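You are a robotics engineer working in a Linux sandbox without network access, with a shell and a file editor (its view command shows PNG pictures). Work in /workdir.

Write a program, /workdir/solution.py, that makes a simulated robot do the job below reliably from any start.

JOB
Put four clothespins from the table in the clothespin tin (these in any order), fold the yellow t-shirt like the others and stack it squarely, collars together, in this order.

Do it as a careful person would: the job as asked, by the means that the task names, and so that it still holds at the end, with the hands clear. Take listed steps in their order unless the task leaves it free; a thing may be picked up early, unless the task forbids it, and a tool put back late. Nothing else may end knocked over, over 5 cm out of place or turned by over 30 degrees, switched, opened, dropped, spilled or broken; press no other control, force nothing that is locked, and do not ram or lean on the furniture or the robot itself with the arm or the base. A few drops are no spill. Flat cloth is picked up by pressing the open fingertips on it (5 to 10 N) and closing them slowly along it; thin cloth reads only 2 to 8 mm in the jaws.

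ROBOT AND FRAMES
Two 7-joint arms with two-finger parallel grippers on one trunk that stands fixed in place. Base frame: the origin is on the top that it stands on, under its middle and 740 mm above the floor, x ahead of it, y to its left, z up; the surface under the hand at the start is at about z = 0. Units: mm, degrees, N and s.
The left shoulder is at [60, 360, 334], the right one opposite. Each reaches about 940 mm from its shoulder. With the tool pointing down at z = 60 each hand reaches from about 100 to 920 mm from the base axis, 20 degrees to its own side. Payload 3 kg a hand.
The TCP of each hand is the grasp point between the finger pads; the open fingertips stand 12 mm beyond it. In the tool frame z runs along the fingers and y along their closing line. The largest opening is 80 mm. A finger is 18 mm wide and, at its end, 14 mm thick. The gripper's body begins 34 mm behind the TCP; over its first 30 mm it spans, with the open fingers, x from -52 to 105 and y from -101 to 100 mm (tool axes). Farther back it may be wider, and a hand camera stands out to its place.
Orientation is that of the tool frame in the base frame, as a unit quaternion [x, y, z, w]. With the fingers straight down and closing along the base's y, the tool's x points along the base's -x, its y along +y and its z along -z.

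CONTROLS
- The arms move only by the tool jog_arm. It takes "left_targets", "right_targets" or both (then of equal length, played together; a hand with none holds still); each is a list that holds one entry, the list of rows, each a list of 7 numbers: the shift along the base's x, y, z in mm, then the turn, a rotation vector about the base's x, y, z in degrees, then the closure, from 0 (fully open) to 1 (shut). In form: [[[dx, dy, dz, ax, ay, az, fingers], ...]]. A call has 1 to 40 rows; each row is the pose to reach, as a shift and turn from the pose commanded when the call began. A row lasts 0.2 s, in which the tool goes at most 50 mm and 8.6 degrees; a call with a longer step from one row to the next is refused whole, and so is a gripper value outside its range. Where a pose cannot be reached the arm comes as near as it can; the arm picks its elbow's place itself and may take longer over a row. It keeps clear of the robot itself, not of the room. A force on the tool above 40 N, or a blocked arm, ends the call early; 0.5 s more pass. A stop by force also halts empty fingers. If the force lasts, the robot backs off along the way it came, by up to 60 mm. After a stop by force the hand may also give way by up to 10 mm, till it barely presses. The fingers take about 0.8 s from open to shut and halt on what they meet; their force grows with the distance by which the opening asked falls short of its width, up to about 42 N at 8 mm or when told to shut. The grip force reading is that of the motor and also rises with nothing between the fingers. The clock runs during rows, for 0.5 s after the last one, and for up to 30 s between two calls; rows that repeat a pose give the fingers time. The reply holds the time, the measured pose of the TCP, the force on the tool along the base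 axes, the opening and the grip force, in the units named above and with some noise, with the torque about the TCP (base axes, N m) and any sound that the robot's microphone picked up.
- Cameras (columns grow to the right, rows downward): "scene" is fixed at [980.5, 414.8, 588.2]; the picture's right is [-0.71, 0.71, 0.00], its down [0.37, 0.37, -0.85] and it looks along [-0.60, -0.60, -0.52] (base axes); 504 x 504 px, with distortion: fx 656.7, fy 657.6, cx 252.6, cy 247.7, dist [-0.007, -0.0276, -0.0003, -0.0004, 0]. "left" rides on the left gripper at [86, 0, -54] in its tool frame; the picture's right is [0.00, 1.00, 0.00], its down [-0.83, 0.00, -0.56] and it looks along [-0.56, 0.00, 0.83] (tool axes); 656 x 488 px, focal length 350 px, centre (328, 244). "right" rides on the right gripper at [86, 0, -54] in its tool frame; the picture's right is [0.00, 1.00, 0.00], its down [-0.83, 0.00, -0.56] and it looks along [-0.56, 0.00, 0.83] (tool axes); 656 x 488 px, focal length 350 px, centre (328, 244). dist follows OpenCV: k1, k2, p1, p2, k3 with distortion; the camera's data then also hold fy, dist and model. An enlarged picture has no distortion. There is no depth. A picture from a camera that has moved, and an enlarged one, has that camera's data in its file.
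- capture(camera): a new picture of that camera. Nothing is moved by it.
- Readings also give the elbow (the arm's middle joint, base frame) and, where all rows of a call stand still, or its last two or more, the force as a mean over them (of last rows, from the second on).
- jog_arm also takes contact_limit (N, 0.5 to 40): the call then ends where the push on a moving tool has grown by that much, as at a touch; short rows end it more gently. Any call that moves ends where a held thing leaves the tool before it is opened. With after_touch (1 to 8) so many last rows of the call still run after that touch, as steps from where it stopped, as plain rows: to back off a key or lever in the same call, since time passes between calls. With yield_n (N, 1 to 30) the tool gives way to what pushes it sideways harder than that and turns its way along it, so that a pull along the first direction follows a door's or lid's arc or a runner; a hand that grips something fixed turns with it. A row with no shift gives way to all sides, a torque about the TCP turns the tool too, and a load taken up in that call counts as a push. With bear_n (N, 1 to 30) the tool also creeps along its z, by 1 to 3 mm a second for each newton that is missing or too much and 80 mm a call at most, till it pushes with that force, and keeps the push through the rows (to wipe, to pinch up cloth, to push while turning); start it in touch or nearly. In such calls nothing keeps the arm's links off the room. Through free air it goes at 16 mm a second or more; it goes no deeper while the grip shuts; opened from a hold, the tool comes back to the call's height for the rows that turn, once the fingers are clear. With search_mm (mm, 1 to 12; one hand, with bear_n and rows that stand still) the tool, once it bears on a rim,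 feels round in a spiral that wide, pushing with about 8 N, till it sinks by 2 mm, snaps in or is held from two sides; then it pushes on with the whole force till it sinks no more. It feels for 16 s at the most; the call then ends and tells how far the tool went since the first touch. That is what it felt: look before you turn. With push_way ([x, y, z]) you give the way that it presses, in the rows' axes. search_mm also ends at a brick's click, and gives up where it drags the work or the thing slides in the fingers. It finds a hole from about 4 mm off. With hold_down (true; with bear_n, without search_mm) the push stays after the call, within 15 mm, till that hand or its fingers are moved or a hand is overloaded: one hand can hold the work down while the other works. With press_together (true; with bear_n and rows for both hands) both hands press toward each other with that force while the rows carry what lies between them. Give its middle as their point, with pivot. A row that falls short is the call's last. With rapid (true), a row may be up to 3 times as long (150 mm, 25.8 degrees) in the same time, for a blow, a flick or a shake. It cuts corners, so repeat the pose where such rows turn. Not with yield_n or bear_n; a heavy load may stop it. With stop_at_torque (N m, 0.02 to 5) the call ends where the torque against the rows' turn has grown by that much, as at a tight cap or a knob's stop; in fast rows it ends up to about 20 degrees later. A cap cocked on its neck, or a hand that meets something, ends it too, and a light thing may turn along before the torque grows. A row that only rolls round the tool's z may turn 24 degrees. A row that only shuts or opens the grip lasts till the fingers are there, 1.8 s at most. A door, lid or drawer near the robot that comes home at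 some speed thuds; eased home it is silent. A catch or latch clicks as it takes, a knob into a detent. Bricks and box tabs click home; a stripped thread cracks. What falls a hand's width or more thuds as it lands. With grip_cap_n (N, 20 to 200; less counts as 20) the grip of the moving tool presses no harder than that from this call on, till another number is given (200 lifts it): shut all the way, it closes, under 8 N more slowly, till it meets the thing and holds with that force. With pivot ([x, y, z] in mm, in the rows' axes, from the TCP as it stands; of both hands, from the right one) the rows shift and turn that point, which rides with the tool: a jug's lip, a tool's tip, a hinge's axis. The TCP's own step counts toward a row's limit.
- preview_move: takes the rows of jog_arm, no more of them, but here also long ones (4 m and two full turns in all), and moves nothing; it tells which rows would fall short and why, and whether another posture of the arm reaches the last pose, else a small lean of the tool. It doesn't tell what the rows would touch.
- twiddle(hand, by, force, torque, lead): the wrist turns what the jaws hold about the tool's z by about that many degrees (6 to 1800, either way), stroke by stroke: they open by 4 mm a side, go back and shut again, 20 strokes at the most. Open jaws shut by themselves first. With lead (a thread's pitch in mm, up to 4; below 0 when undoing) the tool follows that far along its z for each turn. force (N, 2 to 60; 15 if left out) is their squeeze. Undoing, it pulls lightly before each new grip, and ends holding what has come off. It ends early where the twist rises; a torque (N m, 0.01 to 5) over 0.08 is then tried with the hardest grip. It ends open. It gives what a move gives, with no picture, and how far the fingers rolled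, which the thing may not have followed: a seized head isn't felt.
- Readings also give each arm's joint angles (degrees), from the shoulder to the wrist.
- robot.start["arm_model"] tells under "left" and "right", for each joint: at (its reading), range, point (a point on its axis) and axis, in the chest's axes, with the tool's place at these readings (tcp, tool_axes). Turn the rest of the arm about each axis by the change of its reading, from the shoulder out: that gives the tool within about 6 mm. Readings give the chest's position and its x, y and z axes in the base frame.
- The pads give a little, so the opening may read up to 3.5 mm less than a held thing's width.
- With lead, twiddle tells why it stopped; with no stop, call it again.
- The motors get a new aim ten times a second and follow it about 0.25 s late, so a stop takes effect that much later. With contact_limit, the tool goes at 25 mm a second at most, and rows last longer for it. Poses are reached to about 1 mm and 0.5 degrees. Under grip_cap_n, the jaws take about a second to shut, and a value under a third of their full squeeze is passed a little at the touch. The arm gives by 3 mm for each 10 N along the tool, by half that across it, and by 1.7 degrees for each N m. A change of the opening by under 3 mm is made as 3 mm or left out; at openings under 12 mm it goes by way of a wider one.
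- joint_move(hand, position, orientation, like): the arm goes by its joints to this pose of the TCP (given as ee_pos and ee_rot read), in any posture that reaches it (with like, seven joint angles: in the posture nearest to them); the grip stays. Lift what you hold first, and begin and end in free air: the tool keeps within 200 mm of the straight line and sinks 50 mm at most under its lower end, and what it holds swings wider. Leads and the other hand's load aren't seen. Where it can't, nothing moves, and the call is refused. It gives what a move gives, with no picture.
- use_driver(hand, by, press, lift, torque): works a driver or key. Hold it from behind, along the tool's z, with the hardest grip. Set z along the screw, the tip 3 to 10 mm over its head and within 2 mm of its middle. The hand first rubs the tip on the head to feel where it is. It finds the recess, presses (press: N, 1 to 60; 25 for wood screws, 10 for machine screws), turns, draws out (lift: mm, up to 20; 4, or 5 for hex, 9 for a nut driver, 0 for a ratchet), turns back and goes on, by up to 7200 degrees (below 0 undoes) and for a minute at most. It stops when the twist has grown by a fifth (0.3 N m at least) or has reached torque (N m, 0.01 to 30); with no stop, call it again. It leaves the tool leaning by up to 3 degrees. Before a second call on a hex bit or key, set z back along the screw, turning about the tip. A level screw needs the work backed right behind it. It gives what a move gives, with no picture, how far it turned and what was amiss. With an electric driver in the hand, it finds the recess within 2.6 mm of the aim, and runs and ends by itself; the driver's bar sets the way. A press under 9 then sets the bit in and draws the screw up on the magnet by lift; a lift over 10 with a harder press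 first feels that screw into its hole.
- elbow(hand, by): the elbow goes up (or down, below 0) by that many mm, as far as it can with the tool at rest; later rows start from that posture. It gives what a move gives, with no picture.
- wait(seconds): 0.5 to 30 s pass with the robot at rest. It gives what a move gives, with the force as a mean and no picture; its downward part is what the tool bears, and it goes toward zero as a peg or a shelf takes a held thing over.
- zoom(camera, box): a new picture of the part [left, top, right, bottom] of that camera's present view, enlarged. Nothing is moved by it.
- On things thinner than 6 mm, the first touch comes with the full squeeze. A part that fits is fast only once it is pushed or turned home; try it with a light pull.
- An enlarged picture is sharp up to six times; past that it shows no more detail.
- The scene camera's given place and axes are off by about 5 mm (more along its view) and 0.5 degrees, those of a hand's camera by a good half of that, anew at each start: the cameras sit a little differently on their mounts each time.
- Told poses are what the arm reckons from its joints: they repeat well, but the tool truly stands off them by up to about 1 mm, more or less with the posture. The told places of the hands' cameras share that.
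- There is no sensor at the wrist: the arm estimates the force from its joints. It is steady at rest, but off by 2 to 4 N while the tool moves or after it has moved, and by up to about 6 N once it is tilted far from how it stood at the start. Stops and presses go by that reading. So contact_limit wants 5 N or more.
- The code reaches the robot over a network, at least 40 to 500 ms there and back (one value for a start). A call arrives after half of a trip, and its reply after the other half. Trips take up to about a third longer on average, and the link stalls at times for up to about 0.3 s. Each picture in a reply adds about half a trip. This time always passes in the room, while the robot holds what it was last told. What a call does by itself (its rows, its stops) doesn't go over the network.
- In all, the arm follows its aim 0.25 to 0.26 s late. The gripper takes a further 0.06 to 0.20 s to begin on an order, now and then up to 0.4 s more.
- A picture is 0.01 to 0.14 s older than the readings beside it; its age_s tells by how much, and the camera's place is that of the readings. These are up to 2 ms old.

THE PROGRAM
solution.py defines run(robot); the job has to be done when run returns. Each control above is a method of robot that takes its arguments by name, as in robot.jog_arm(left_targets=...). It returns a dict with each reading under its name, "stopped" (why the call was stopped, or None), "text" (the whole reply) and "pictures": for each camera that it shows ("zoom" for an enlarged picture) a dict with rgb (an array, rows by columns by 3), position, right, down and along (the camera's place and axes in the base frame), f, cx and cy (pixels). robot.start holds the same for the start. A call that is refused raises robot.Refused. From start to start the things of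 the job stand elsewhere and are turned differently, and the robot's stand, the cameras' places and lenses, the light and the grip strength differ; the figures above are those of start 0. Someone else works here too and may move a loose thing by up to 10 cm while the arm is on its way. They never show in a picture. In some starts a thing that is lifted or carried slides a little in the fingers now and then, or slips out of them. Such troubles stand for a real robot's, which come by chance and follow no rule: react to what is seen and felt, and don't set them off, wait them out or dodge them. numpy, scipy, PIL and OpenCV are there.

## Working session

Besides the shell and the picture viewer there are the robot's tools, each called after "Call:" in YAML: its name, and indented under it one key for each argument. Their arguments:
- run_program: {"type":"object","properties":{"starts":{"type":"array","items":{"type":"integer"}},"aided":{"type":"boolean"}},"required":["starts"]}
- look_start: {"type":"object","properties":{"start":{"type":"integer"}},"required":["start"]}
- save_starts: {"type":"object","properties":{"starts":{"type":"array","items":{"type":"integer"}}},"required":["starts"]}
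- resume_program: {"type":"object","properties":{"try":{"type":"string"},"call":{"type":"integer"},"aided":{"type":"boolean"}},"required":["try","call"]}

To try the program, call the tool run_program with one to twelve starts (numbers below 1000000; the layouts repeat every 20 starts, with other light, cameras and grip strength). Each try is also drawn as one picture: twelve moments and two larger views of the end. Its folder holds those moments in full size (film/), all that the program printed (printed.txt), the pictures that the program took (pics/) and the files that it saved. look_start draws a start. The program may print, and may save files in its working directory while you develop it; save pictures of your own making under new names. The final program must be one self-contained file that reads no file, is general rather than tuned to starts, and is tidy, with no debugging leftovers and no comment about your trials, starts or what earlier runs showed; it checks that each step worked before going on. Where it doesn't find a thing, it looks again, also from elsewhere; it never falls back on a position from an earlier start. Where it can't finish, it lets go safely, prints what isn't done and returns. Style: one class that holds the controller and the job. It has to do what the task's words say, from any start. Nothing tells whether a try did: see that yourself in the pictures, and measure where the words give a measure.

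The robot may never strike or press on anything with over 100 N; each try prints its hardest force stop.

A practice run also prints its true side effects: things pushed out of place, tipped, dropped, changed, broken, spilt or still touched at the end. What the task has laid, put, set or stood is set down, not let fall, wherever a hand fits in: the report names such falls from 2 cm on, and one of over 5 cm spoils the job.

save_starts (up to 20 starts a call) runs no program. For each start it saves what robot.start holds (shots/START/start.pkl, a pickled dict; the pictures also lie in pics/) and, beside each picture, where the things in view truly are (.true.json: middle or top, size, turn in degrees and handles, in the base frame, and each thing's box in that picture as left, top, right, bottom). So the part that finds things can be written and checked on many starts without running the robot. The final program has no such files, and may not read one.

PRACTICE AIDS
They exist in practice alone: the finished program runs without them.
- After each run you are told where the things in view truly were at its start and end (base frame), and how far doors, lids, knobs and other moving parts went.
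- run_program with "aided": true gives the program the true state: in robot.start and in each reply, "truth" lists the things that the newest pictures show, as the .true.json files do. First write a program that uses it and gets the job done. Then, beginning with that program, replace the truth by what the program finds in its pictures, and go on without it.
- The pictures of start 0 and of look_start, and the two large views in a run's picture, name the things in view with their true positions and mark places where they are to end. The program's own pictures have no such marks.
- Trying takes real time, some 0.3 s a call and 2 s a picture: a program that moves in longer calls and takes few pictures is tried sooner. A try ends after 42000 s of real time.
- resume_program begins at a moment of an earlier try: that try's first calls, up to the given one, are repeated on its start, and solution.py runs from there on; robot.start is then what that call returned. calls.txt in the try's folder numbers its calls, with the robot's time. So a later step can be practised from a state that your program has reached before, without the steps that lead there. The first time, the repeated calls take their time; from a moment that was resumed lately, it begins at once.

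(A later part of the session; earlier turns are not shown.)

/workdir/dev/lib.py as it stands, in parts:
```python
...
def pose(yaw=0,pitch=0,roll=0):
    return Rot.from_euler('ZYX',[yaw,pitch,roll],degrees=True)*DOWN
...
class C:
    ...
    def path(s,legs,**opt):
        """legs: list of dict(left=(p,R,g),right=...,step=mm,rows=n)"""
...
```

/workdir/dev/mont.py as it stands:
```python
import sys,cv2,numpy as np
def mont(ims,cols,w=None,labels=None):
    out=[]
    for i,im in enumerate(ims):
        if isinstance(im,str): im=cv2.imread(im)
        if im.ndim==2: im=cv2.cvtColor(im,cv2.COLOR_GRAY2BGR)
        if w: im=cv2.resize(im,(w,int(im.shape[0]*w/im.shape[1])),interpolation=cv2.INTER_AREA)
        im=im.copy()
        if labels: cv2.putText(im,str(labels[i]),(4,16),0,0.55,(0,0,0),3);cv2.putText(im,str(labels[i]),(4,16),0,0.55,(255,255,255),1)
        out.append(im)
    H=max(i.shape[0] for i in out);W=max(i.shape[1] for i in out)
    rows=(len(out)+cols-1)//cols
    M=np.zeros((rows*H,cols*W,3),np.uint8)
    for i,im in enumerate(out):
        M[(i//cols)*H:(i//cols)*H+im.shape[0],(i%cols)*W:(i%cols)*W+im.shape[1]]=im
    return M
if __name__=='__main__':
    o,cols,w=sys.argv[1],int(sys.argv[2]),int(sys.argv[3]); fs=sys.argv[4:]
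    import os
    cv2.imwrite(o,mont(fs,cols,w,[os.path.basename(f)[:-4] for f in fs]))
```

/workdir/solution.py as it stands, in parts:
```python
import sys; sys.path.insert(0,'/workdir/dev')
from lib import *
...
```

View /tmp/a.png

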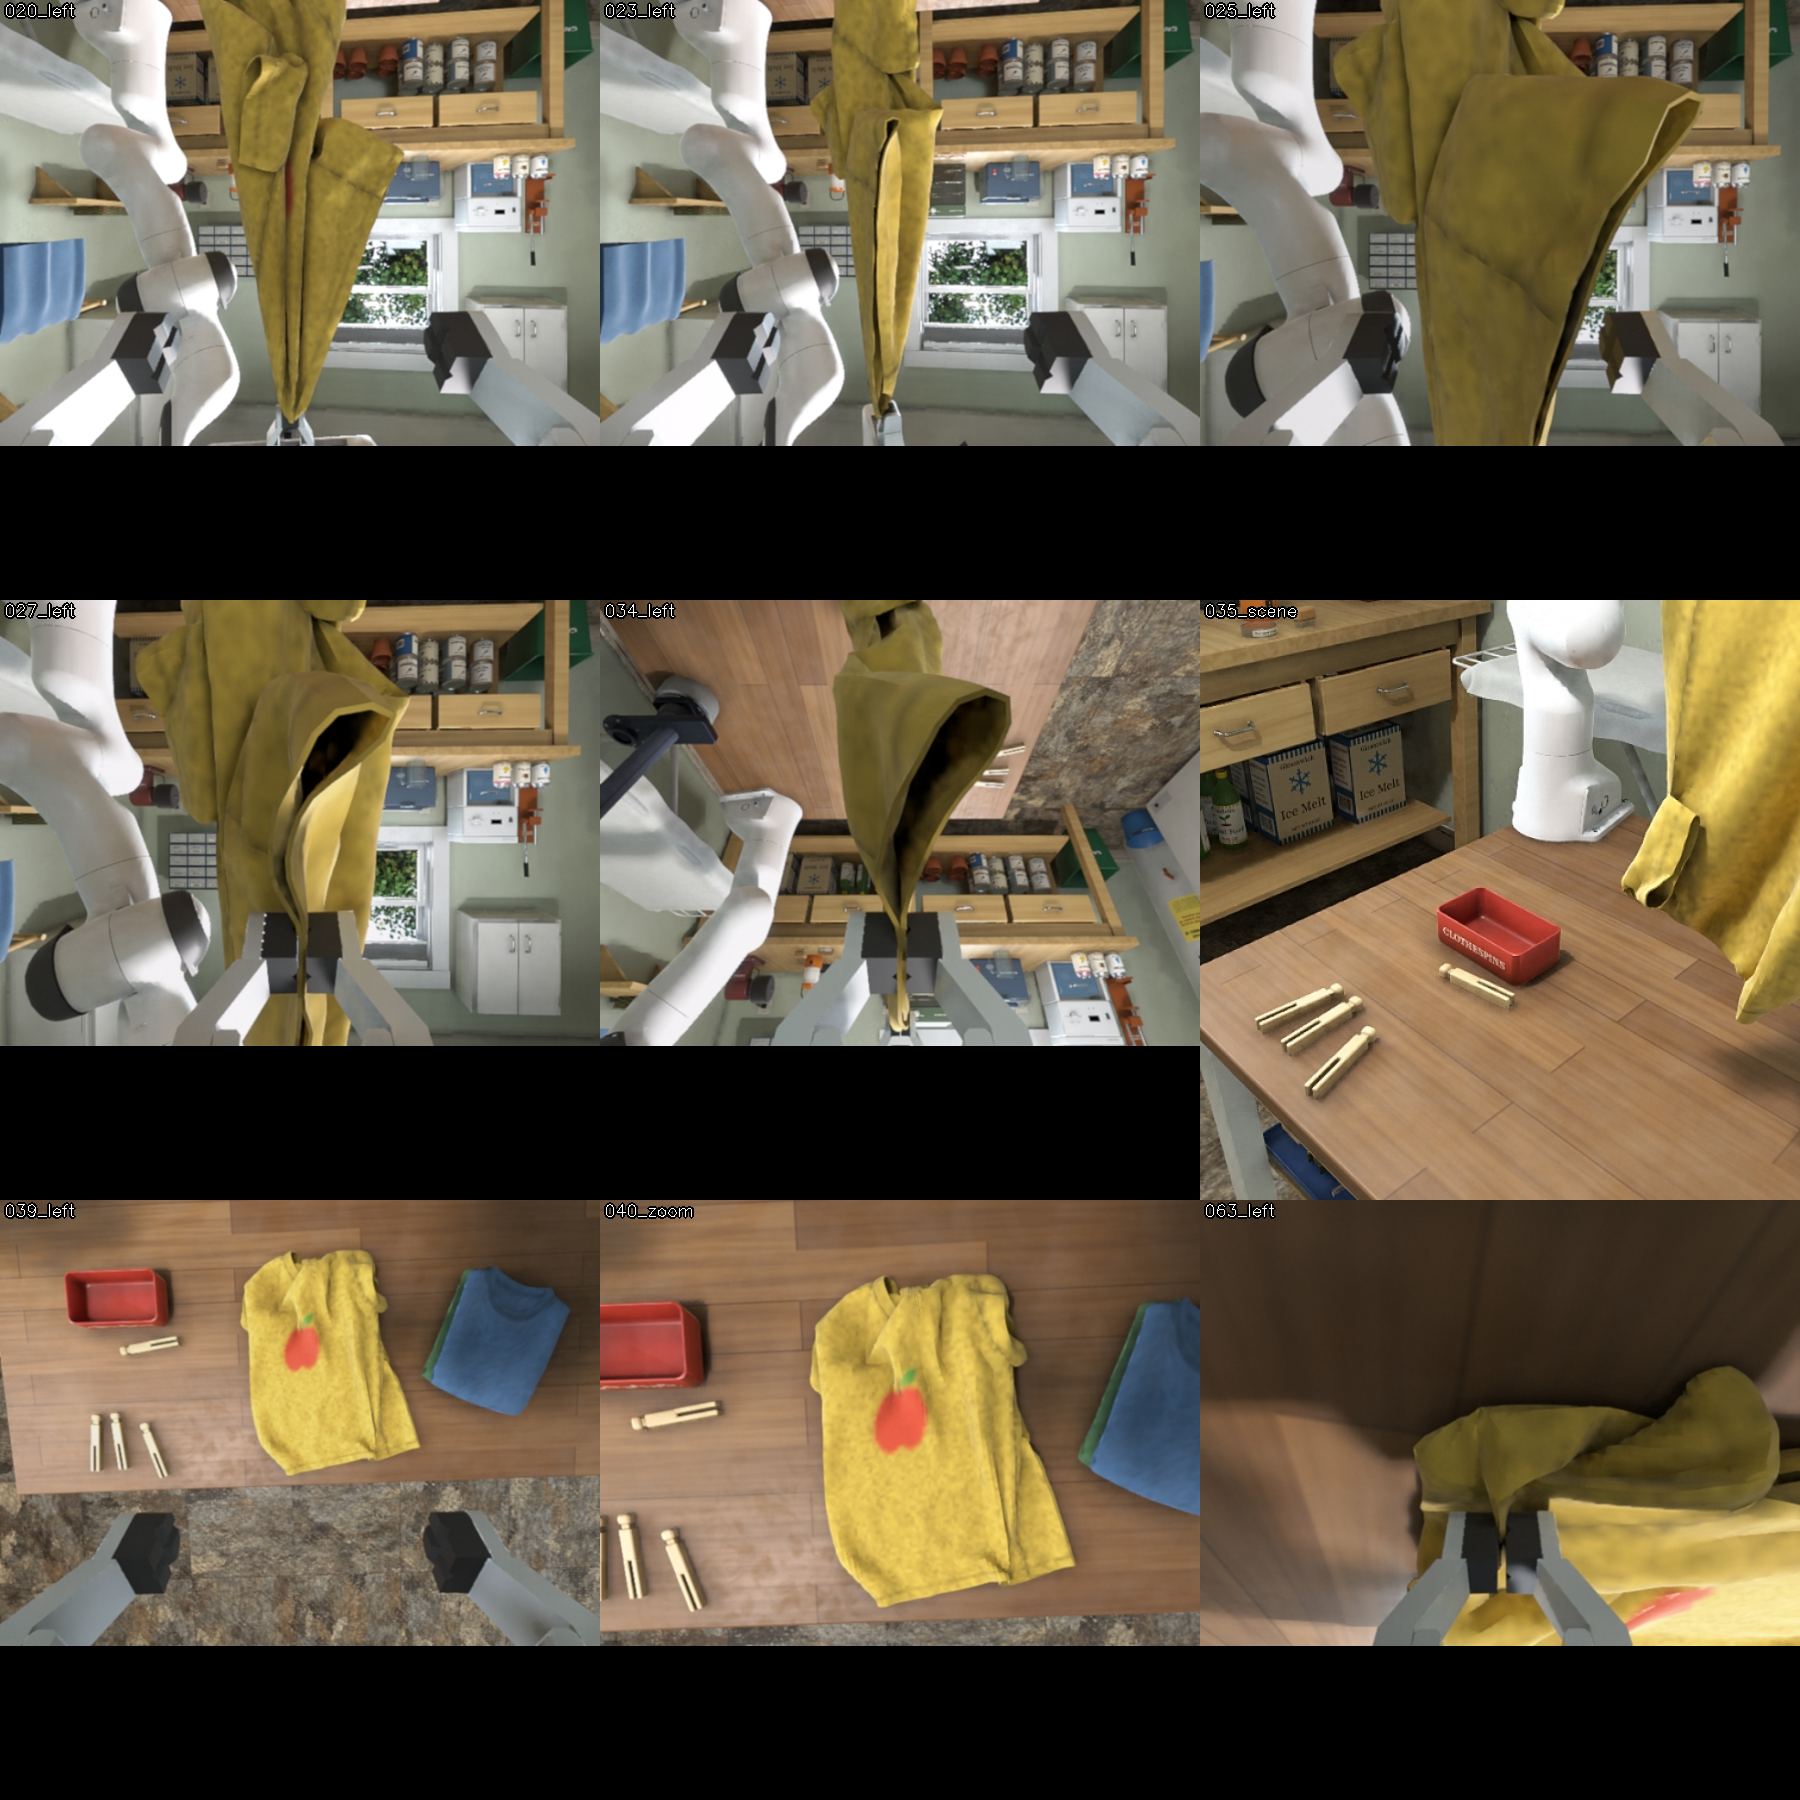

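```bash
cd /workdir
cat > dev/jit.py <<'E'
"""Tiny Python-subset -> x86-64/AVX compiler. Types: i (int), v (4 floats; scalars are broadcast). Arrays: I,F,V."""
import ast,ctypes,mmap,struct,numpy as np
IR=[0,1,2,6,7,8,9,10,11]
class Comp:
    def __init__(s,src):
        fn=ast.parse(src).body[0]; s.b=bytearray(); s.slot={}; s.ty={}; s.top=32; s.lab={}; s.fix=[]; s.nl=0; s.loops=[]; s.consts={}
        s.args=[(a.arg,a.annotation.id) for a in fn.args.args]
        s.b+=b'\x55\x48\x89\xe5\x48\x81\xec'+struct.pack('<i',8192)
        s.b+=b'\x0f\xae\x5d\xf8\xc7\x45\xf0\xc0\x9f\x00\x00\x0f\xae\x55\xf0'
        for k,(n,t) in enumerate(s.args):
            if t=='f': s.vex(0x18,0,0,(7,None,8*k),pp=1,mm=2); s.vex(0x11,0,0,s.var(n,'v'))
            else: s.op(b'\x8b',0,(7,None,8*k)); s.op(b'\x89',0,s.var(n,t))
        s.end=s.new(); s.block(fn.body); s.mark(s.end); s.b+=b'\x0f\xae\x55\xf8\xc9\xc3'
        while len(s.b)%16: s.b.append(0)
        for c,l in s.consts.items(): s.mark(l); s.b+=c
        for p,l in s.fix: s.b[p:p+4]=struct.pack('<i',s.lab[l]-p-4)
        s.m=mmap.mmap(-1,len(s.b),prot=7); s.m.write(bytes(s.b))
        s.f=ctypes.CFUNCTYPE(ctypes.c_int64,ctypes.c_char_p)(ctypes.addressof(ctypes.c_char.from_buffer(s.m)))
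    def __call__(s,*a):
        assert len(a)==len(s.args); o=b''
        for x,(n,t) in zip(a,s.args):
            if t=='f': o+=struct.pack('<ff',x,0)
            elif t=='i': o+=struct.pack('<q',int(x))
            else:
                assert x.flags.c_contiguous and x.dtype==(np.int32 if t=='I' else np.float32),n
                o+=struct.pack('<q',x.ctypes.data)
        return s.f(o)
    def var(s,n,t=None):
        if n not in s.slot: assert t,n; s.top+=16; s.slot[n]=-s.top; s.ty[n]=t
        assert t in (None,s.ty[n]),n
        return (5,None,s.slot[n])
    def new(s): s.nl+=1; return s.nl
    def mark(s,l): s.lab[l]=len(s.b)
    def jmp(s,l,cc=None): s.b+=b'\xe9' if cc is None else bytes([15,0x80+cc]); s.fix.append((len(s.b),l)); s.b+=b'\0'*4
    def const(s,raw): return ('rip',s.consts.setdefault(raw,s.new()))
    def xb(s,rm): return (0,rm>>3) if isinstance(rm,int) else (0,0) if rm[0]=='rip' else ((rm[1] or 0)>>3,rm[0]>>3)
    def modrm(s,r,rm):
        r=(r&7)<<3
        if isinstance(rm,int): s.b.append(0xc0|r|rm&7)
        elif rm[0]=='rip': s.b.append(r|5); s.fix.append((len(s.b),rm[1])); s.b+=b'\0'*4
        elif rm[1] is None: s.b.append(0x80|r|rm[0]&7); s.b+=struct.pack('<i',rm[2])
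        else: s.b+=bytes([0x84|r,0x80|(rm[1]&7)<<3|rm[0]&7])+struct.pack('<i',rm[2])
    def op(s,o,r,rm,w=1): x,b=s.xb(rm); s.b.append(0x40|w<<3|(r>>3)<<2|x<<1|b); s.b+=o; s.modrm(r,rm)
    def vex(s,o,r,v,rm,pp=0,mm=1,w=0,imm=None):
        x,b=s.xb(rm); s.b+=bytes([0xc4,((r>>3)^1)<<7|(x^1)<<6|(b^1)<<5|mm,w<<7|(~v&15)<<3|pp,o]); s.modrm(r,rm)
        if imm is not None: s.b.append(imm)
    def type(s,e):
        if isinstance(e,ast.Constant): return 'i' if isinstance(e.value,int) else 'v'
        if isinstance(e,ast.Name): return s.ty[e.id]
        if isinstance(e,ast.Subscript): return 'i' if s.ty[e.value.id]=='I' else 'v'
        if isinstance(e,ast.UnaryOp): return s.type(e.operand)
        if isinstance(e,ast.BinOp): a,b=s.type(e.left),s.type(e.right); assert a==b,ast.unparse(e); return a
        return 'i' if e.func.id=='int' else 'v'
    def addr(s,e,i,x):
        s.I(e.slice,i,x)
        if s.ty[e.value.id]=='V': s.op(b'\xc1',4,IR[i]); s.b.append(2)
        s.op(b'\x8b',IR[i+1],s.var(e.value.id)); return (IR[i+1],IR[i],0)
    def I(s,e,i,x):
        r=IR[i]; assert s.type(e)=='i',ast.unparse(e)
        if isinstance(e,ast.Constant): s.op(b'\xc7',0,r); s.b+=struct.pack('<i',e.value)
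        elif isinstance(e,ast.Name): s.op(b'\x8b',r,s.var(e.id))
        elif isinstance(e,ast.Subscript): s.op(b'\x63',r,s.addr(e,i,x))
        elif isinstance(e,ast.UnaryOp): s.I(e.operand,i,x); s.op(b'\xf7',3,r)
        elif isinstance(e,ast.BinOp):
            s.I(e.left,i,x); s.I(e.right,i+1,x); s.op({ast.Add:b'\x03',ast.Sub:b'\x2b',ast.Mult:b'\x0f\xaf',ast.BitAnd:b'\x23'}[type(e.op)],r,IR[i+1])
        else: s.V(e.args[0],i,x); s.vex(0x2c,r,0,x,pp=2,w=1)
    def rm(s,e,i,x):
        assert s.type(e)=='v',ast.unparse(e)
        if isinstance(e,ast.Name): return s.var(e.id)
        if isinstance(e,ast.Constant): return s.const(struct.pack('<f',e.value)*4)
        s.V(e,i,x); return x
    def V(s,e,i,x):
        assert s.type(e)=='v' and x<13,ast.unparse(e)
        if isinstance(e,(ast.Name,ast.Constant)): s.vex(0x10,x,0,s.rm(e,i,x))
        elif isinstance(e,ast.Subscript):
            a=s.addr(e,i,x)
            s.vex(0x10,x,0,a) if s.ty[e.value.id]=='V' else s.vex(0x18,x,0,a,pp=1,mm=2)
        elif isinstance(e,ast.UnaryOp): s.V(e.operand,i,x); s.vex(0x57,x,x,s.const(struct.pack('<I',1<<31)*4))
        elif isinstance(e,ast.BinOp):
            s.V(e.left,i,x); s.vex({ast.Add:0x58,ast.Sub:0x5c,ast.Mult:0x59,ast.Div:0x5e}[type(e.op)],x,x,s.rm(e.right,i,x+1))
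        else:
            f=e.func.id; a=e.args
            if f=='float': s.I(a[0],i,x); s.vex(0x2a,x,x,IR[i],pp=2,w=1); s.vex(0xc6,x,x,x,imm=0); return
            s.V(a[0],i,x)
            if f=='sqrt': s.vex(0x51,x,0,x)
            elif f=='abs': s.vex(0x54,x,x,s.const(struct.pack('<I',(1<<31)-1)*4))
            elif f in ('min','max'): s.vex(0x5d if f=='min' else 0x5f,x,x,s.rm(a[1],i,x+1))
            elif f in 'XYZW': s.vex(0xc6,x,x,x,imm=0x55*'XYZW'.index(f))
            elif f=='dot':
                s.vex(0x59,x,x,s.rm(a[1],i,x+1)); s.vex(0xc6,x+1,x,x,imm=0x55); s.vex(0xc6,x+2,x,x,imm=0xaa); s.vex(0xc6,x,x,x,imm=0); s.vex(0x58,x+1,x+1,x+2); s.vex(0x58,x,x,x+1)
            elif f=='cross':
                s.V(a[1],i,x+1); s.vex(0xc6,x+2,x+1,x+1,imm=0xc9); s.vex(0x59,x+2,x+2,x); s.vex(0xc6,x,x,x,imm=0xc9); s.vex(0x59,x,x,x+1); s.vex(0x5c,x,x+2,x); s.vex(0xc6,x,x,x,imm=0xc9)
            elif f=='vec':
                for k in range(1,len(a)): s.V(a[k],i,x+1); s.vex(0x21,x,x,x+1,pp=1,mm=3,imm=k<<4|(8 if len(a)==3 else 0))
            else: raise KeyError(f)
    def cond(s,e,l,when):
        if isinstance(e,ast.BoolOp):
            if isinstance(e.op,ast.Or)==when:
                for v in e.values: s.cond(v,l,when)
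            else:
                k=s.new()
                for v in e.values[:-1]: s.cond(v,k,not when)
                s.cond(e.values[-1],l,when); s.mark(k)
            return
        o=type(e.ops[0]); assert len(e.ops)==1
        if s.type(e.left)=='i':
            s.I(e.left,0,0); s.I(e.comparators[0],1,0); s.op(b'\x3b',0,1); cc={ast.Lt:12,ast.GtE:13,ast.LtE:14,ast.Gt:15,ast.Eq:4,ast.NotEq:5}[o]
        else:
            s.V(e.left,0,0); s.vex(0x2f,0,0,s.rm(e.comparators[0],0,1)); cc={ast.Lt:2,ast.GtE:3,ast.LtE:6,ast.Gt:7,ast.Eq:4,ast.NotEq:5}[o]
        s.jmp(l,cc if when else cc^1)
    def assign(s,t,e):
        ty=s.type(e); s.I(e,0,0) if ty=='i' else s.V(e,0,0)
        if isinstance(t,ast.Name): s.op(b'\x89',0,s.var(t.id,ty)) if ty=='i' else s.vex(0x11,0,0,s.var(t.id,ty))
        else:
            assert s.type(t)==ty,ast.unparse(t); a=s.addr(t,1,1); k=s.ty[t.value.id]
            s.op(b'\x89',0,a,w=0) if k=='I' else s.vex(0x11,0,0,a,pp=2 if k=='F' else 0)
    def block(s,body):
        for n in body:
            if isinstance(n,ast.Assign): s.assign(n.targets[0],n.value)
            elif isinstance(n,ast.AugAssign): s.assign(n.target,ast.BinOp(n.target,n.op,n.value))
            elif isinstance(n,ast.If):
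                a,b=s.new(),s.new(); s.cond(n.test,a,False); s.block(n.body)
                if n.orelse: s.jmp(b)
                s.mark(a); s.block(n.orelse); s.mark(b)
            elif isinstance(n,ast.For):
                a=n.iter.args; a=[ast.Constant(0)]+a if len(a)==1 else a; top,nx,out=s.new(),s.new(),s.new(); lim=ast.Name(f'_{top}')
                s.assign(lim,a[1]); s.assign(n.target,a[0]); s.mark(top); s.cond(ast.Compare(n.target,[ast.Lt()],[lim]),out,False)
                s.loops.append((nx,out)); s.block(n.body); s.loops.pop(); s.mark(nx); s.op(b'\xff',0,s.var(n.target.id)); s.jmp(top); s.mark(out)
            elif isinstance(n,ast.Continue): s.jmp(s.loops[-1][0])
            elif isinstance(n,ast.Break): s.jmp(s.loops[-1][1])
            elif isinstance(n,ast.Return): s.I(n.value,0,0); s.jmp(s.end)
            else: raise TypeError(ast.dump(n))
E
cat > dev/cloth.py <<'E'
import numpy as np,cv2
from scipy.spatial import Delaunay
from jit import Comp
f32=np.float32;i32=np.int32
GRID='''
    for c in range(32769): cell[c]=0
    for t in range({n}):
        p=({cen})
        cen[t]=p
        q=p*0.0555+1000.0
        c=((int(X(q))&31)*32+(int(Y(q))&31))*32+(int(Z(q))&31)
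        own[t]=c
        cell[c]+=1
    for c in range(32768): cell[c+1]+=cell[c]
    for t in range({n}):
        c=own[t]
        cell[c]-=1
        items[cell[c]]=t
        sc[cell[c]]=cen[t]
'''
NEAR='''
        q=(p-{r})*0.0555+1000.0
        q2=(p+{r})*0.0555+1000.0
        for gx in range(int(X(q)),int(X(q2))+1):
         for gy in range(int(Y(q)),int(Y(q2))+1):
          for gz in range(int(Z(q)),int(Z(q2))+1):
           c=((gx&31)*32+(gy&31))*32+(gz&31)
           for k in range(cell[c],cell[c+1]):
            d=sc[k]-p
            if dot(d,d)>{r}*{r}: continue
            t=items[k]
'''
detect=Comp('''def f(x:V,vel:V,nv:i,T:I,nt:i,E:I,ne:i,cell:I,own:I,items:I,cen:V,sc:V,CI:I,CW:V,CN:V,h:f,win:f,mx:i):
    m=0'''+GRID.format(n='nt',cen='(x[T[3*t]]+x[T[3*t+1]]+x[T[3*t+2]])*0.33333')+'''
    for i in range(nv):
        p=x[i]'''+NEAR.format(r='13.5')+'''
            a=T[3*t]
            b=T[3*t+1]
            e=T[3*t+2]
            if a==i or b==i or e==i or m>=mx: continue
            e1=x[b]-x[a]
            e2=x[e]-x[a]
            r=p-x[a]
            n=cross(e1,e2)
            nn=1.0/(dot(n,n)+0.001)
            u=dot(cross(r,e2),n)*nn
            if u<-0.08: continue
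            v=dot(cross(e1,r),n)*nn
            if v<-0.08 or u+v>1.08: continue
            n=n*sqrt(nn)
            s=dot(r,n)
            if s<0.0: n=-n
            if abs(s)>h+1.2+max(0.0,win*1.3*dot(vel[a]*(1.0-u-v)+vel[b]*u+vel[e]*v-vel[i],n)): continue
            CI[4*m]=i
            CI[4*m+1]=a
            CI[4*m+2]=b
            CI[4*m+3]=e
            CW[m]=vec(1.0,u+v-1.0,-u,-v)
            CN[m]=n
            m+=1'''+GRID.format(n='ne',cen='(x[E[2*t]]+x[E[2*t+1]])*0.5')+'''
    for j in range(ne):
        p=cen[j]
        i=E[2*j]
        a=E[2*j+1]
        e1=x[a]-x[i]
        l1=dot(e1,e1)'''+NEAR.format(r='12.5')+'''
            if t<=j: continue
            b=E[2*t]
            e=E[2*t+1]
            if b==i or b==a or e==i or e==a or m>=mx: continue
            e2=x[e]-x[b]
            r=x[b]-x[i]
            n=cross(e1,e2)
            nn=dot(n,n)
            if nn<l1*dot(e2,e2)*0.04+0.01: continue
            nn=1.0/nn
            u=dot(cross(r,e2),n)*nn
            if u<0.0 or u>1.0: continue
            v=dot(cross(r,e1),n)*nn
            if v<0.0 or v>1.0: continue
            n=n*sqrt(nn)
            s=dot(r,n)
            if s>0.0: n=-n
            if abs(s)>h+1.2+max(0.0,win*1.3*dot(vel[b]*(1.0-v)+vel[e]*v-vel[i]*(1.0-u)-vel[a]*u,n)): continue
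            CI[4*m]=i
            CI[4*m+1]=a
            CI[4*m+2]=b
            CI[4*m+3]=e
            CW[m]=vec(1.0-u,u,v-1.0,-v)
            CN[m]=n
            m+=1
    return m
''')
FOUR='''
            a={I}[4*k]
            b={I}[4*k+1]
            c={I}[4*k+2]
            e={I}[4*k+3]
            q={W}[k]
            d=x[a]*X(q)+x[b]*Y(q)+x[c]*Z(q)+x[e]*W(q)
'''
APPLY='''
            x[a]+=d*X(g)
            x[b]+=d*Y(g)
            x[c]+=d*Z(g)
            x[e]+=d*W(g)
'''
solve=Comp('''def f(x:V,xp:V,vel:V,nor:V,w:F,nv:i,E:I,L:F,ne:i,BI:I,BW:V,nb:i,CI:I,CW:V,CN:V,m:i,gnd:F,n:i,dt:f,h:f,mu:f,mut:f,drag:f,damp:f):
    for it in range(n):
        for i in range(nv):
            xp[i]=x[i]
            v=vel[i]
            if w[i]>0.0:
                v=v*(1.0-damp*dt)-nor[i]*(dot(v,nor[i])*drag*dt)-vec(0.0,0.0,9810.0)*dt
                v=v*min(1.0,1500.0/sqrt(dot(v,v)+1.0))
            x[i]+=v*dt
        for k in range(nb):'''+FOUR.format(I='BI',W='BW')+'''
            g=-q*vec(w[a],w[b],w[c],w[e])'''+APPLY+'''
        for k in range(ne):
            a=E[2*k]
            b=E[2*k+1]
            d=x[b]-x[a]
            d=d*((1.0-L[k]/sqrt(dot(d,d)+0.0001))*0.9/(w[a]+w[b]+0.00001))
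            x[a]+=d*w[a]
            x[b]-=d*w[b]
        for k in range(m):'''+FOUR.format(I='CI',W='CW')+'''
            nn=CN[k]
            pen=h-dot(d,nn)
            if pen<=0.0: continue
            pen=min(pen,0.6)
            g=q*vec(w[a],w[b],w[c],w[e])
            den=dot(g,q)+W(g)*W(q)
            if den<0.05: continue
            t=d-(xp[a]*X(q)+xp[b]*Y(q)+xp[c]*Z(q)+xp[e]*W(q))
            t-=nn*dot(t,nn)
            d=(nn*pen-t*min(1.0,mu*pen/sqrt(dot(t,t)+0.000000001)))/den'''+APPLY+'''
        for i in range(nv):
            pen=gnd[i]-Z(x[i])
            if pen>0.0 and w[i]>0.0:
                t=(x[i]-xp[i])*vec(1.0,1.0,0.0)
                x[i]+=vec(0.0,0.0,1.0)*min(pen,1.0)-t*min(1.0,mut*pen/sqrt(dot(t,t)+0.000000001))
            vel[i]=(x[i]-xp[i])/dt
    return 0
''')
normals=Comp('''def f(x:V,nor:V,nv:i,T:I,nt:i):
    for i in range(nv): nor[i]=0.0
    for t in range(nt):
        a=T[3*t]
        b=T[3*t+1]
        c=T[3*t+2]
        n=cross(x[b]-x[a],x[c]-x[a])
        nor[a]+=n
        nor[b]+=n
        nor[c]+=n
    for i in range(nv): nor[i]=nor[i]/sqrt(dot(nor[i],nor[i])+0.001)
    return 0
''')
raster=Comp('''def f(P:V,A:V,T:I,nt:i,zb:F,out:V,idb:I,wd:i,ht:i):
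    for t in range(nt):
        a=P[T[3*t]]
        b=P[T[3*t+1]]
        c=P[T[3*t+2]]
        if min(Z(a),min(Z(b),Z(c)))<=0.0: continue
        lo=max(min(a,min(b,c))+0.999,0.0)
        hi=min(max(a,max(b,c)),vec(float(wd-1),float(ht-1),0.0))
        if X(hi)<0.0 or Y(hi)<0.0: continue
        ar=Z(cross(b-a,c-a))
        if abs(ar)<0.0001: continue
        for py in range(int(Y(lo)),int(Y(hi))+1):
            for px in range(int(X(lo)),int(X(hi))+1):
                r=vec(float(px),float(py),0.0)-a
                u=Z(cross(r,c-a))/ar
                v=Z(cross(b-a,r))/ar
                if u<0.0 or v<0.0 or u+v>1.0: continue
                w0=(1.0-u-v)*Z(a)
                u=u*Z(b)
                v=v*Z(c)
                z=w0+u+v
                k=py*wd+px
                if z>zb[k]:
                    zb[k]=z
                    idb[k]=t
                    out[k]=(A[T[3*t]]*w0+A[T[3*t+1]]*u+A[T[3*t+2]]*v)/z
    return 0
''')
def seg(a,b,h):
    a=np.array(a,float);b=np.array(b,float);n=max(1,round(np.linalg.norm(b-a)/h)); return [a+(b-a)*i/n for i in range(n+1)]
PAT=dict(hem=(153,0),pit=(153,278),cuff_lo=(187,258),cuff_hi=(238,348),shoulder=(148,398),hps=(60,425),back=18,front=58,apple=255)
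def shirt(h=14,P=PAT):
    verts={};UV=[];T=[];panel=[]
    def vid(p,key):
        k=(round(p[0],2),round(p[1],2),key)
        if k not in verts: verts[k]=len(UV);UV.append((p[0],p[1],key))
        return verts[k]
    for key,depth in ((1,P['front']),(-1,P['back'])):
        nx,ny=P['hps']; th=np.linspace(0,np.pi/2,7 if key==1 else 5)
        neck=[np.array([nx*np.cos(t),ny-depth*np.sin(t)]) for t in th] if key==1 else [np.array([nx*(1-i/4),ny-depth*(1-(1-i/4)**2)]) for i in range(5)]
        half=[(p,0) for p in seg((0,0),P['hem'],h)[:-1]]+[(p,1) for p in seg(P['hem'],P['pit'],h)[:-1]+seg(P['pit'],P['cuff_lo'],h)]+[(p,0) for p in seg(P['cuff_lo'],P['cuff_hi'],h)[1:-1]]+[(p,1) for p in seg(P['cuff_hi'],P['shoulder'],h)[:-1]+seg(P['shoulder'],P['hps'],h)]+[(p,0) for p in neck[1:]]
        ring=half+[(p*[-1,1],s) for p,s in half[-2:0:-1]]
        poly=np.array([p for p,s in ring],f32); pts=[p for p,s in ring]; ids=[vid(p,0 if s else key) for p,s in ring]
        for j,y in enumerate(np.arange(h*.87,430,h*.87)):
            for x in (np.arange(-20,21)+0.5*(j%2))*h:
                if cv2.pointPolygonTest(poly,(x,y),True)>0.5*h: pts.append(np.array([x,y]));ids.append(vid((x,y),key))
        pts=np.array(pts);ids=np.array(ids)
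        for t in Delaunay(pts).simplices:
            a,b,c=pts[t]; ar=(b-a)[0]*(c-a)[1]-(b-a)[1]*(c-a)[0]
            if abs(ar)>8 and cv2.pointPolygonTest(poly,tuple(pts[t].mean(0)),True)>0.5:
                T.append(ids[t] if ar*key>0 else ids[t[::-1]]);panel.append(key)
    return np.array(UV),np.array(T,i32),np.array(panel)
class Cloth:
    def __init__(s,c=12.,mu=0.45,mut=0.55,drag=6.,damp=1.5,h=2.4,seed=0):
        s.UV,s.T,s.panel=shirt(); UV=s.UV[:,:2]; s.nv=n=len(UV); s.par=(h,mu,mut,drag,damp); s.dt=0.001
        ed={}
        for t in s.T:
            for k in range(3): ed.setdefault(tuple(sorted((t[k],t[(k+1)%3]))),[]).append(t[(k+2)%3])
        keys=list(ed); np.random.RandomState(1).shuffle(keys)
        s.E=np.array(keys,i32); s.L=np.linalg.norm(UV[s.E[:,0]]-UV[s.E[:,1]],axis=1).astype(f32); BI=[];BW=[]
        for a,b in keys:
            o=ed[(a,b)]
            if len(o)!=2 or o[0]==o[1]: continue
            e=UV[b]-UV[a]; l=np.linalg.norm(e); e/=l; q=np.zeros(4); A=0
            for k in (0,1):
                r=UV[o[k]]-UV[a]; t=r@e; hh=max(abs(r[0]*e[1]-r[1]*e[0]),4); q[2+k]=-l/hh; q[0]+=(l-t)/hh; q[1]+=t/hh; A+=l*hh/2
            al=c**3*9810*1.5/A*(q@q)/170*s.dt**2*(0.5 if s.UV[a,2]==0==s.UV[b,2] else 1)
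            BI.append([a,b,*o]);BW.append(q*np.sqrt(al/(1+al)/(q@q)))
        s.BI=np.array(BI,i32);s.BW=np.array(BW,f32)
        s.x=np.zeros((n,4),f32); s.x[:,:2]=UV; s.x[:,2]=s.UV[:,2]*1.6+4
        s.xp=s.x.copy();s.v=np.zeros((n,4),f32);s.nor=s.v.copy();s.w=np.ones(n,f32);s.gnd=np.ones(n,f32)
        M=40000;ne=len(s.E); s.buf=(np.zeros(32770,i32),np.zeros(ne,i32),np.zeros(ne,i32),np.zeros((ne,4),f32),np.zeros((ne,4),f32)); s.C=(np.zeros((M,4),i32),np.zeros((M,4),f32),np.zeros((M,4),f32)); s.M=M
    def step(s,n=10):
        normals(s.x,s.nor,s.nv,s.T,len(s.T))
        s.m=detect(s.x,s.v,s.nv,s.T,len(s.T),s.E,len(s.E),*s.buf,*s.C,s.par[0],n*s.dt,s.M)
        solve(s.x,s.xp,s.v,s.nor,s.w,s.nv,s.E,s.L,len(s.E),s.BI,s.BW,len(s.BI),*s.C,s.m,s.gnd,n,s.dt,*s.par)
    def near(s,u,v,side=None):
        d=np.linalg.norm(s.UV[:,:2]-[u,v],axis=1)+(0 if side is None else 100*(s.UV[:,2]==-side)); return int(d.argmin())
_tex=None
def shirt_colour(uv,front):
    col=np.tile(np.array([215,185,62],f32),(len(uv),1)); d=uv-[0,PAT['apple']]
    col[front&(np.hypot(d[:,0]/31,d[:,1]/38)<1)]=(225,85,62); col[front&(np.hypot(d[:,0]-9,d[:,1]-50)<10)]=(110,170,60)
    return col
def draw(cam,meshes,W=656,H=488):
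    zb=np.zeros(W*H,f32);out=np.zeros((W*H,4),f32);idb=np.full(W*H,-1,i32)
    X=np.concatenate([m[0] for m in meshes]);A=np.concatenate([m[1] for m in meshes]).astype(f32);off=np.cumsum([0]+[len(m[0]) for m in meshes])
    T=np.concatenate([m[2]+o for m,o in zip(meshes,off)]).astype(i32)
    d=X-cam['position'];z=d@cam['along'];iz=np.where(z>8,1/np.maximum(z,8),-1)
    P=np.c_[cam['cx']+cam['f']*(d@cam['right'])*iz,cam['cy']+cam['f']*(d@cam['down'])*iz,iz,0*z].astype(f32)
    raster(P,A,T,len(T),zb,out,idb,W,H); return zb.reshape(H,W),out.reshape(H,W,4),idb.reshape(H,W)
def cloth_mesh(c,eye):
    normals(c.x,c.nor,c.nv,c.T,len(c.T)); n=c.nor[:,:3]*np.sign(((eye-c.x[:,:3])*c.nor[:,:3]).sum(1,keepdims=True))
    sh=0.55+0.5*np.clip(n@np.array([0.35,-0.2,0.91]),0,1)
    return (c.x[:,:3].astype(float),np.c_[c.UV[:,:2],sh,0*sh],c.T)
def view(c,pos,look,f=350,W=400,H=400):
    al=np.array(look,float)-pos;al/=np.linalg.norm(al);r=np.cross(al,[0,0,1]) if abs(al[2])<.95 else np.array([0,1.,0]);r/=np.linalg.norm(r)
    cam=dict(position=np.array(pos,float),along=al,right=r,down=np.cross(al,r),f=f,cx=W/2,cy=H/2)
    zb,o,idb=draw(cam,[cloth_mesh(c,cam['position'])],W,H); m=idb>=0; im=np.full((H,W,3),(170,120,85),f32)
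    d=np.where(m,1/np.maximum(zb,1e-6),0); db=cv2.GaussianBlur(d,(0,0),4)/np.maximum(cv2.GaussianBlur(m.astype(f32),(0,0),4),1e-3)
    im[m]=shirt_colour(o[m][:,:2],c.panel[idb[m]]==1)*o[m][:,2:3]*np.clip(1-(d-db)[m]*0.06,0.4,1)[:,None]
    return np.clip(im,0,255).astype(np.uint8)[...,::-1]
E
cat > /tmp/t1.py <<'E'
import sys,time;sys.path.insert(0,'/workdir/dev')
from cloth import *; from mont import mont
c=Cloth(); print(c.nv,len(c.T),len(c.E),c.L.min(),c.L.max())
ims=[]
def go(pins,dur):
    c.w[:]=1
    for i,p in pins: c.w[i]=0; c.v[i,:3]=(np.array(p)-c.x[i,:3].mean(0))/dur
    t=time.time()
    for k in range(int(dur*100)): c.step()
    print(dur,round(time.time()-t,2),c.m,c.x[:,2].min(),c.x[:,2].max(),np.abs(c.v[:,:3]).mean())
def patch(u,v): return np.nonzero(np.linalg.norm(c.UV[:,:2]-[u,v],axis=1)<14)[0]
def top(): m=c.x[:,:3].mean(0);ims.append(view(c,m*[1,1,0]+[0,0,550],m*[1,1,0]))
def side(a): m=c.x[:,:3].mean(0);ims.append(view(c,m+[550*np.cos(a),550*np.sin(a),0],m))
go([],0.5);top()
A=patch(143,10)
go([(A,[0,200,650])],3);go([(A,[0,200,650])],1);side(0);side(1.57)
print([c.x[c.near(*p),:3].round() for p in [(-153,0),(238,348),(-238,348),(0,407),(-148,398),(-60,425)]])
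go([(A,[0,200,100])],2.5);go([],1);top()
A=patch(20,250);go([(A,[0,200,450])],2);go([(A,[0,200,450])],1);side(0);go([(A,[0,200,110])],2);go([],1);top();side(0)
cv2.imwrite('/tmp/a.png',mont(ims,4))
E
python3 /tmp/t1.py
```

```text
1627 3166 4795 8.300458 21.643278
0.5 0.4 13459 1.0 4.4265003 0.0013401457
3 2.89 4222 130.67412 651.48285 113.75602
1 0.9 4345 131.0587 651.48285 12.0749655
[array([ 84., 208., 376.], dtype=float32), array([-19., 138., 269.], dtype=float32), array([-70., 193., 131.], dtype=float32), array([ 80., 243., 226.], dtype=float32), array([-30., 265., 153.], dtype=float32), array([ 51., 232., 181.], dtype=float32)]
2.5 2.52 3413 -0.89995444 134.91165 28.703314
1 1.06 2070 0.1789552 91.302536 18.364038
2 1.91 3582 203.4472 464.90863 75.89386
1 0.96 3451 204.17159 464.73315 4.0787907
2 1.56 2511 -4.776439 131.40866 59.99213
1 0.84 2132 -0.27353525 119.18236 0.7146223
```

View /tmp/a.png

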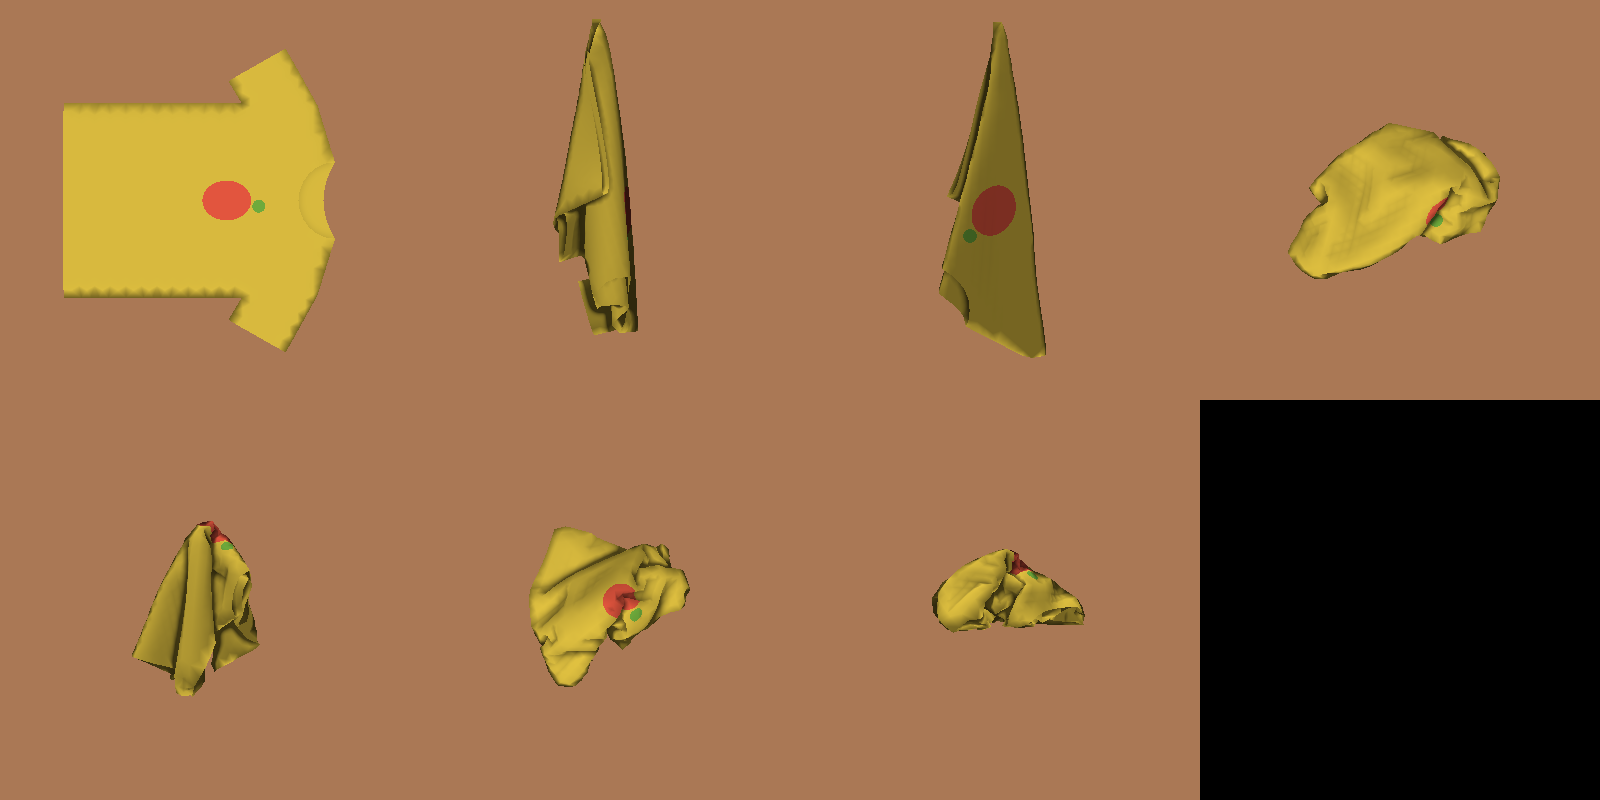

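```bash
cd /workdir; python3 - <<'E'
s=open('dev/cloth.py').read()
s=s.replace("            d=d*((1.0-L[k]/sqrt(dot(d,d)+0.0001))*0.9/(w[a]+w[b]+0.00001))\n","            pen=1.0-L[k]/sqrt(dot(d,d)+0.0001)\n            d=d*(max(pen*0.9,pen*comp)/(w[a]+w[b]+0.00001))\n")
s=s.replace("drag:f,damp:f):","drag:f,damp:f,comp:f):").replace("h=2.4,seed=0):","h=2.4,comp=0.03):").replace("s.par=(h,mu,mut,drag,damp)","s.par=(h,mu,mut,drag,damp,comp)").replace("*min(pen,1.0)-t","*min(pen,3.0)-t")
open('dev/cloth.py','w').write(s)
E
cat > dev/act.py <<'E'
from cloth import *
from mont import mont
class Act:
    def __init__(s,**k): s.c=Cloth(**k); s.H={}; s.t=0
    def hold(s,h,idx): s.H[h]=idx; s.c.w[idx]=0; s.c.v[idx]=0
    def patch(s,u,v,r=13): return np.nonzero(np.linalg.norm(s.c.UV[:,:2]-[u,v],axis=1)<r)[0]
    def grab(s,h,p,zmin=-9,r=13):
        x=s.c.x; i=np.nonzero((np.linalg.norm(x[:,:2]-p[:2],axis=1)<r)&(x[:,2]>zmin))[0]
        if len(i): s.hold(h,i)
        return len(i)
    def pos(s,h): return s.c.x[s.H[h],:3].mean(0).astype(float)
    def free(s,*hs):
        for h in hs or list(s.H): s.c.w[s.H.pop(h)]=1
    def go(s,speed=235,turn={},dur=None,**g):
        c=s.c; d=dur or max(0.1,max(np.linalg.norm(np.array(p)-s.pos(h)) for h,p in g.items())/speed); n=max(1,int(d*100))
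        V={h:(np.array(g[h])-s.pos(h))/n*100 if h in g else np.zeros(3) for h in s.H}
        for k in range(n):
            for h,i in s.H.items():
                c.v[i,:3]=V[h]+np.cross(np.radians(turn.get(h,np.zeros(3)))/n*100,c.x[i,:3]-s.pos(h))
            c.step()
        s.t+=d
    def rest(s,t): s.go(dur=t)
    def top(s,W=400): m=s.c.x[:,:3].mean(0)*[1,1,0]; return view(s.c,m+[0,0,550],m,f=350*W/400,W=W,H=W)
    def side(s,a=0): m=s.c.x[:,:3].mean(0); return view(s.c,m+[550*np.cos(a),550*np.sin(a),0],m)
E
cat > /tmp/t2.py <<'E'
import sys,time;sys.path.insert(0,'/workdir/dev')
from act import *
from multiprocessing import Pool
def job(k):
    a=Act(**k);c=a.c;ims=[]
    a.hold('r',a.patch(-85,8));a.go(r=[0,200,700],speed=400);a.rest(1);ims+=[a.side(0),a.side(1.57)]
    s=str(k)+str([(c.x[c.near(*p),:3]-a.pos('r')).round().astype(int).tolist() for p in [(-153,0),(153,0),(238,348),(-238,348),(0,407)]])
    a.hold('l',a.patch(138,10));a.go(r=[0,0,560],l=[0,225,560]);a.rest(1);ims+=[a.side(1.57),a.side(0)]
    a.go(r=[-190,0,500],l=[-190,225,500]);a.go(r=[260,0,15],l=[260,225,15],speed=200);a.free();a.rest(1);ims.append(a.top())
    print(s,flush=True);return ims
with Pool(2) as p: R=p.map(job,[dict(c=12,comp=0.02),dict(c=9,comp=0.02),dict(c=9,comp=0.005),dict(c=14,comp=0.005)])
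cv2.imwrite('/tmp/a.png',mont(sum(R,[]),5,330))
E
time python3 /tmp/t2.py
```

```text
{'c': 12, 'comp': 0.02}[[-4, -29, -43], [-59, -24, -219], [48, -17, -497], [-61, 30, -410], [38, -15, -439]]
{'c': 9, 'comp': 0.02}[[12, -13, -31], [25, -39, -227], [40, -20, -498], [-29, -3, -413], [35, -37, -437]]
{'c': 9, 'comp': 0.005}[[3, -10, -32], [-7, -39, -215], [18, -50, -496], [-25, 13, -421], [4, -4, -443]]
{'c': 14, 'comp': 0.005}[[-2, -15, -36], [44, 1, -226], [23, -27, -507], [-41, -15, -420], [4, 9, -454]]
real	0m25.228s
user	0m47.872s
sys	0m0.212s
```

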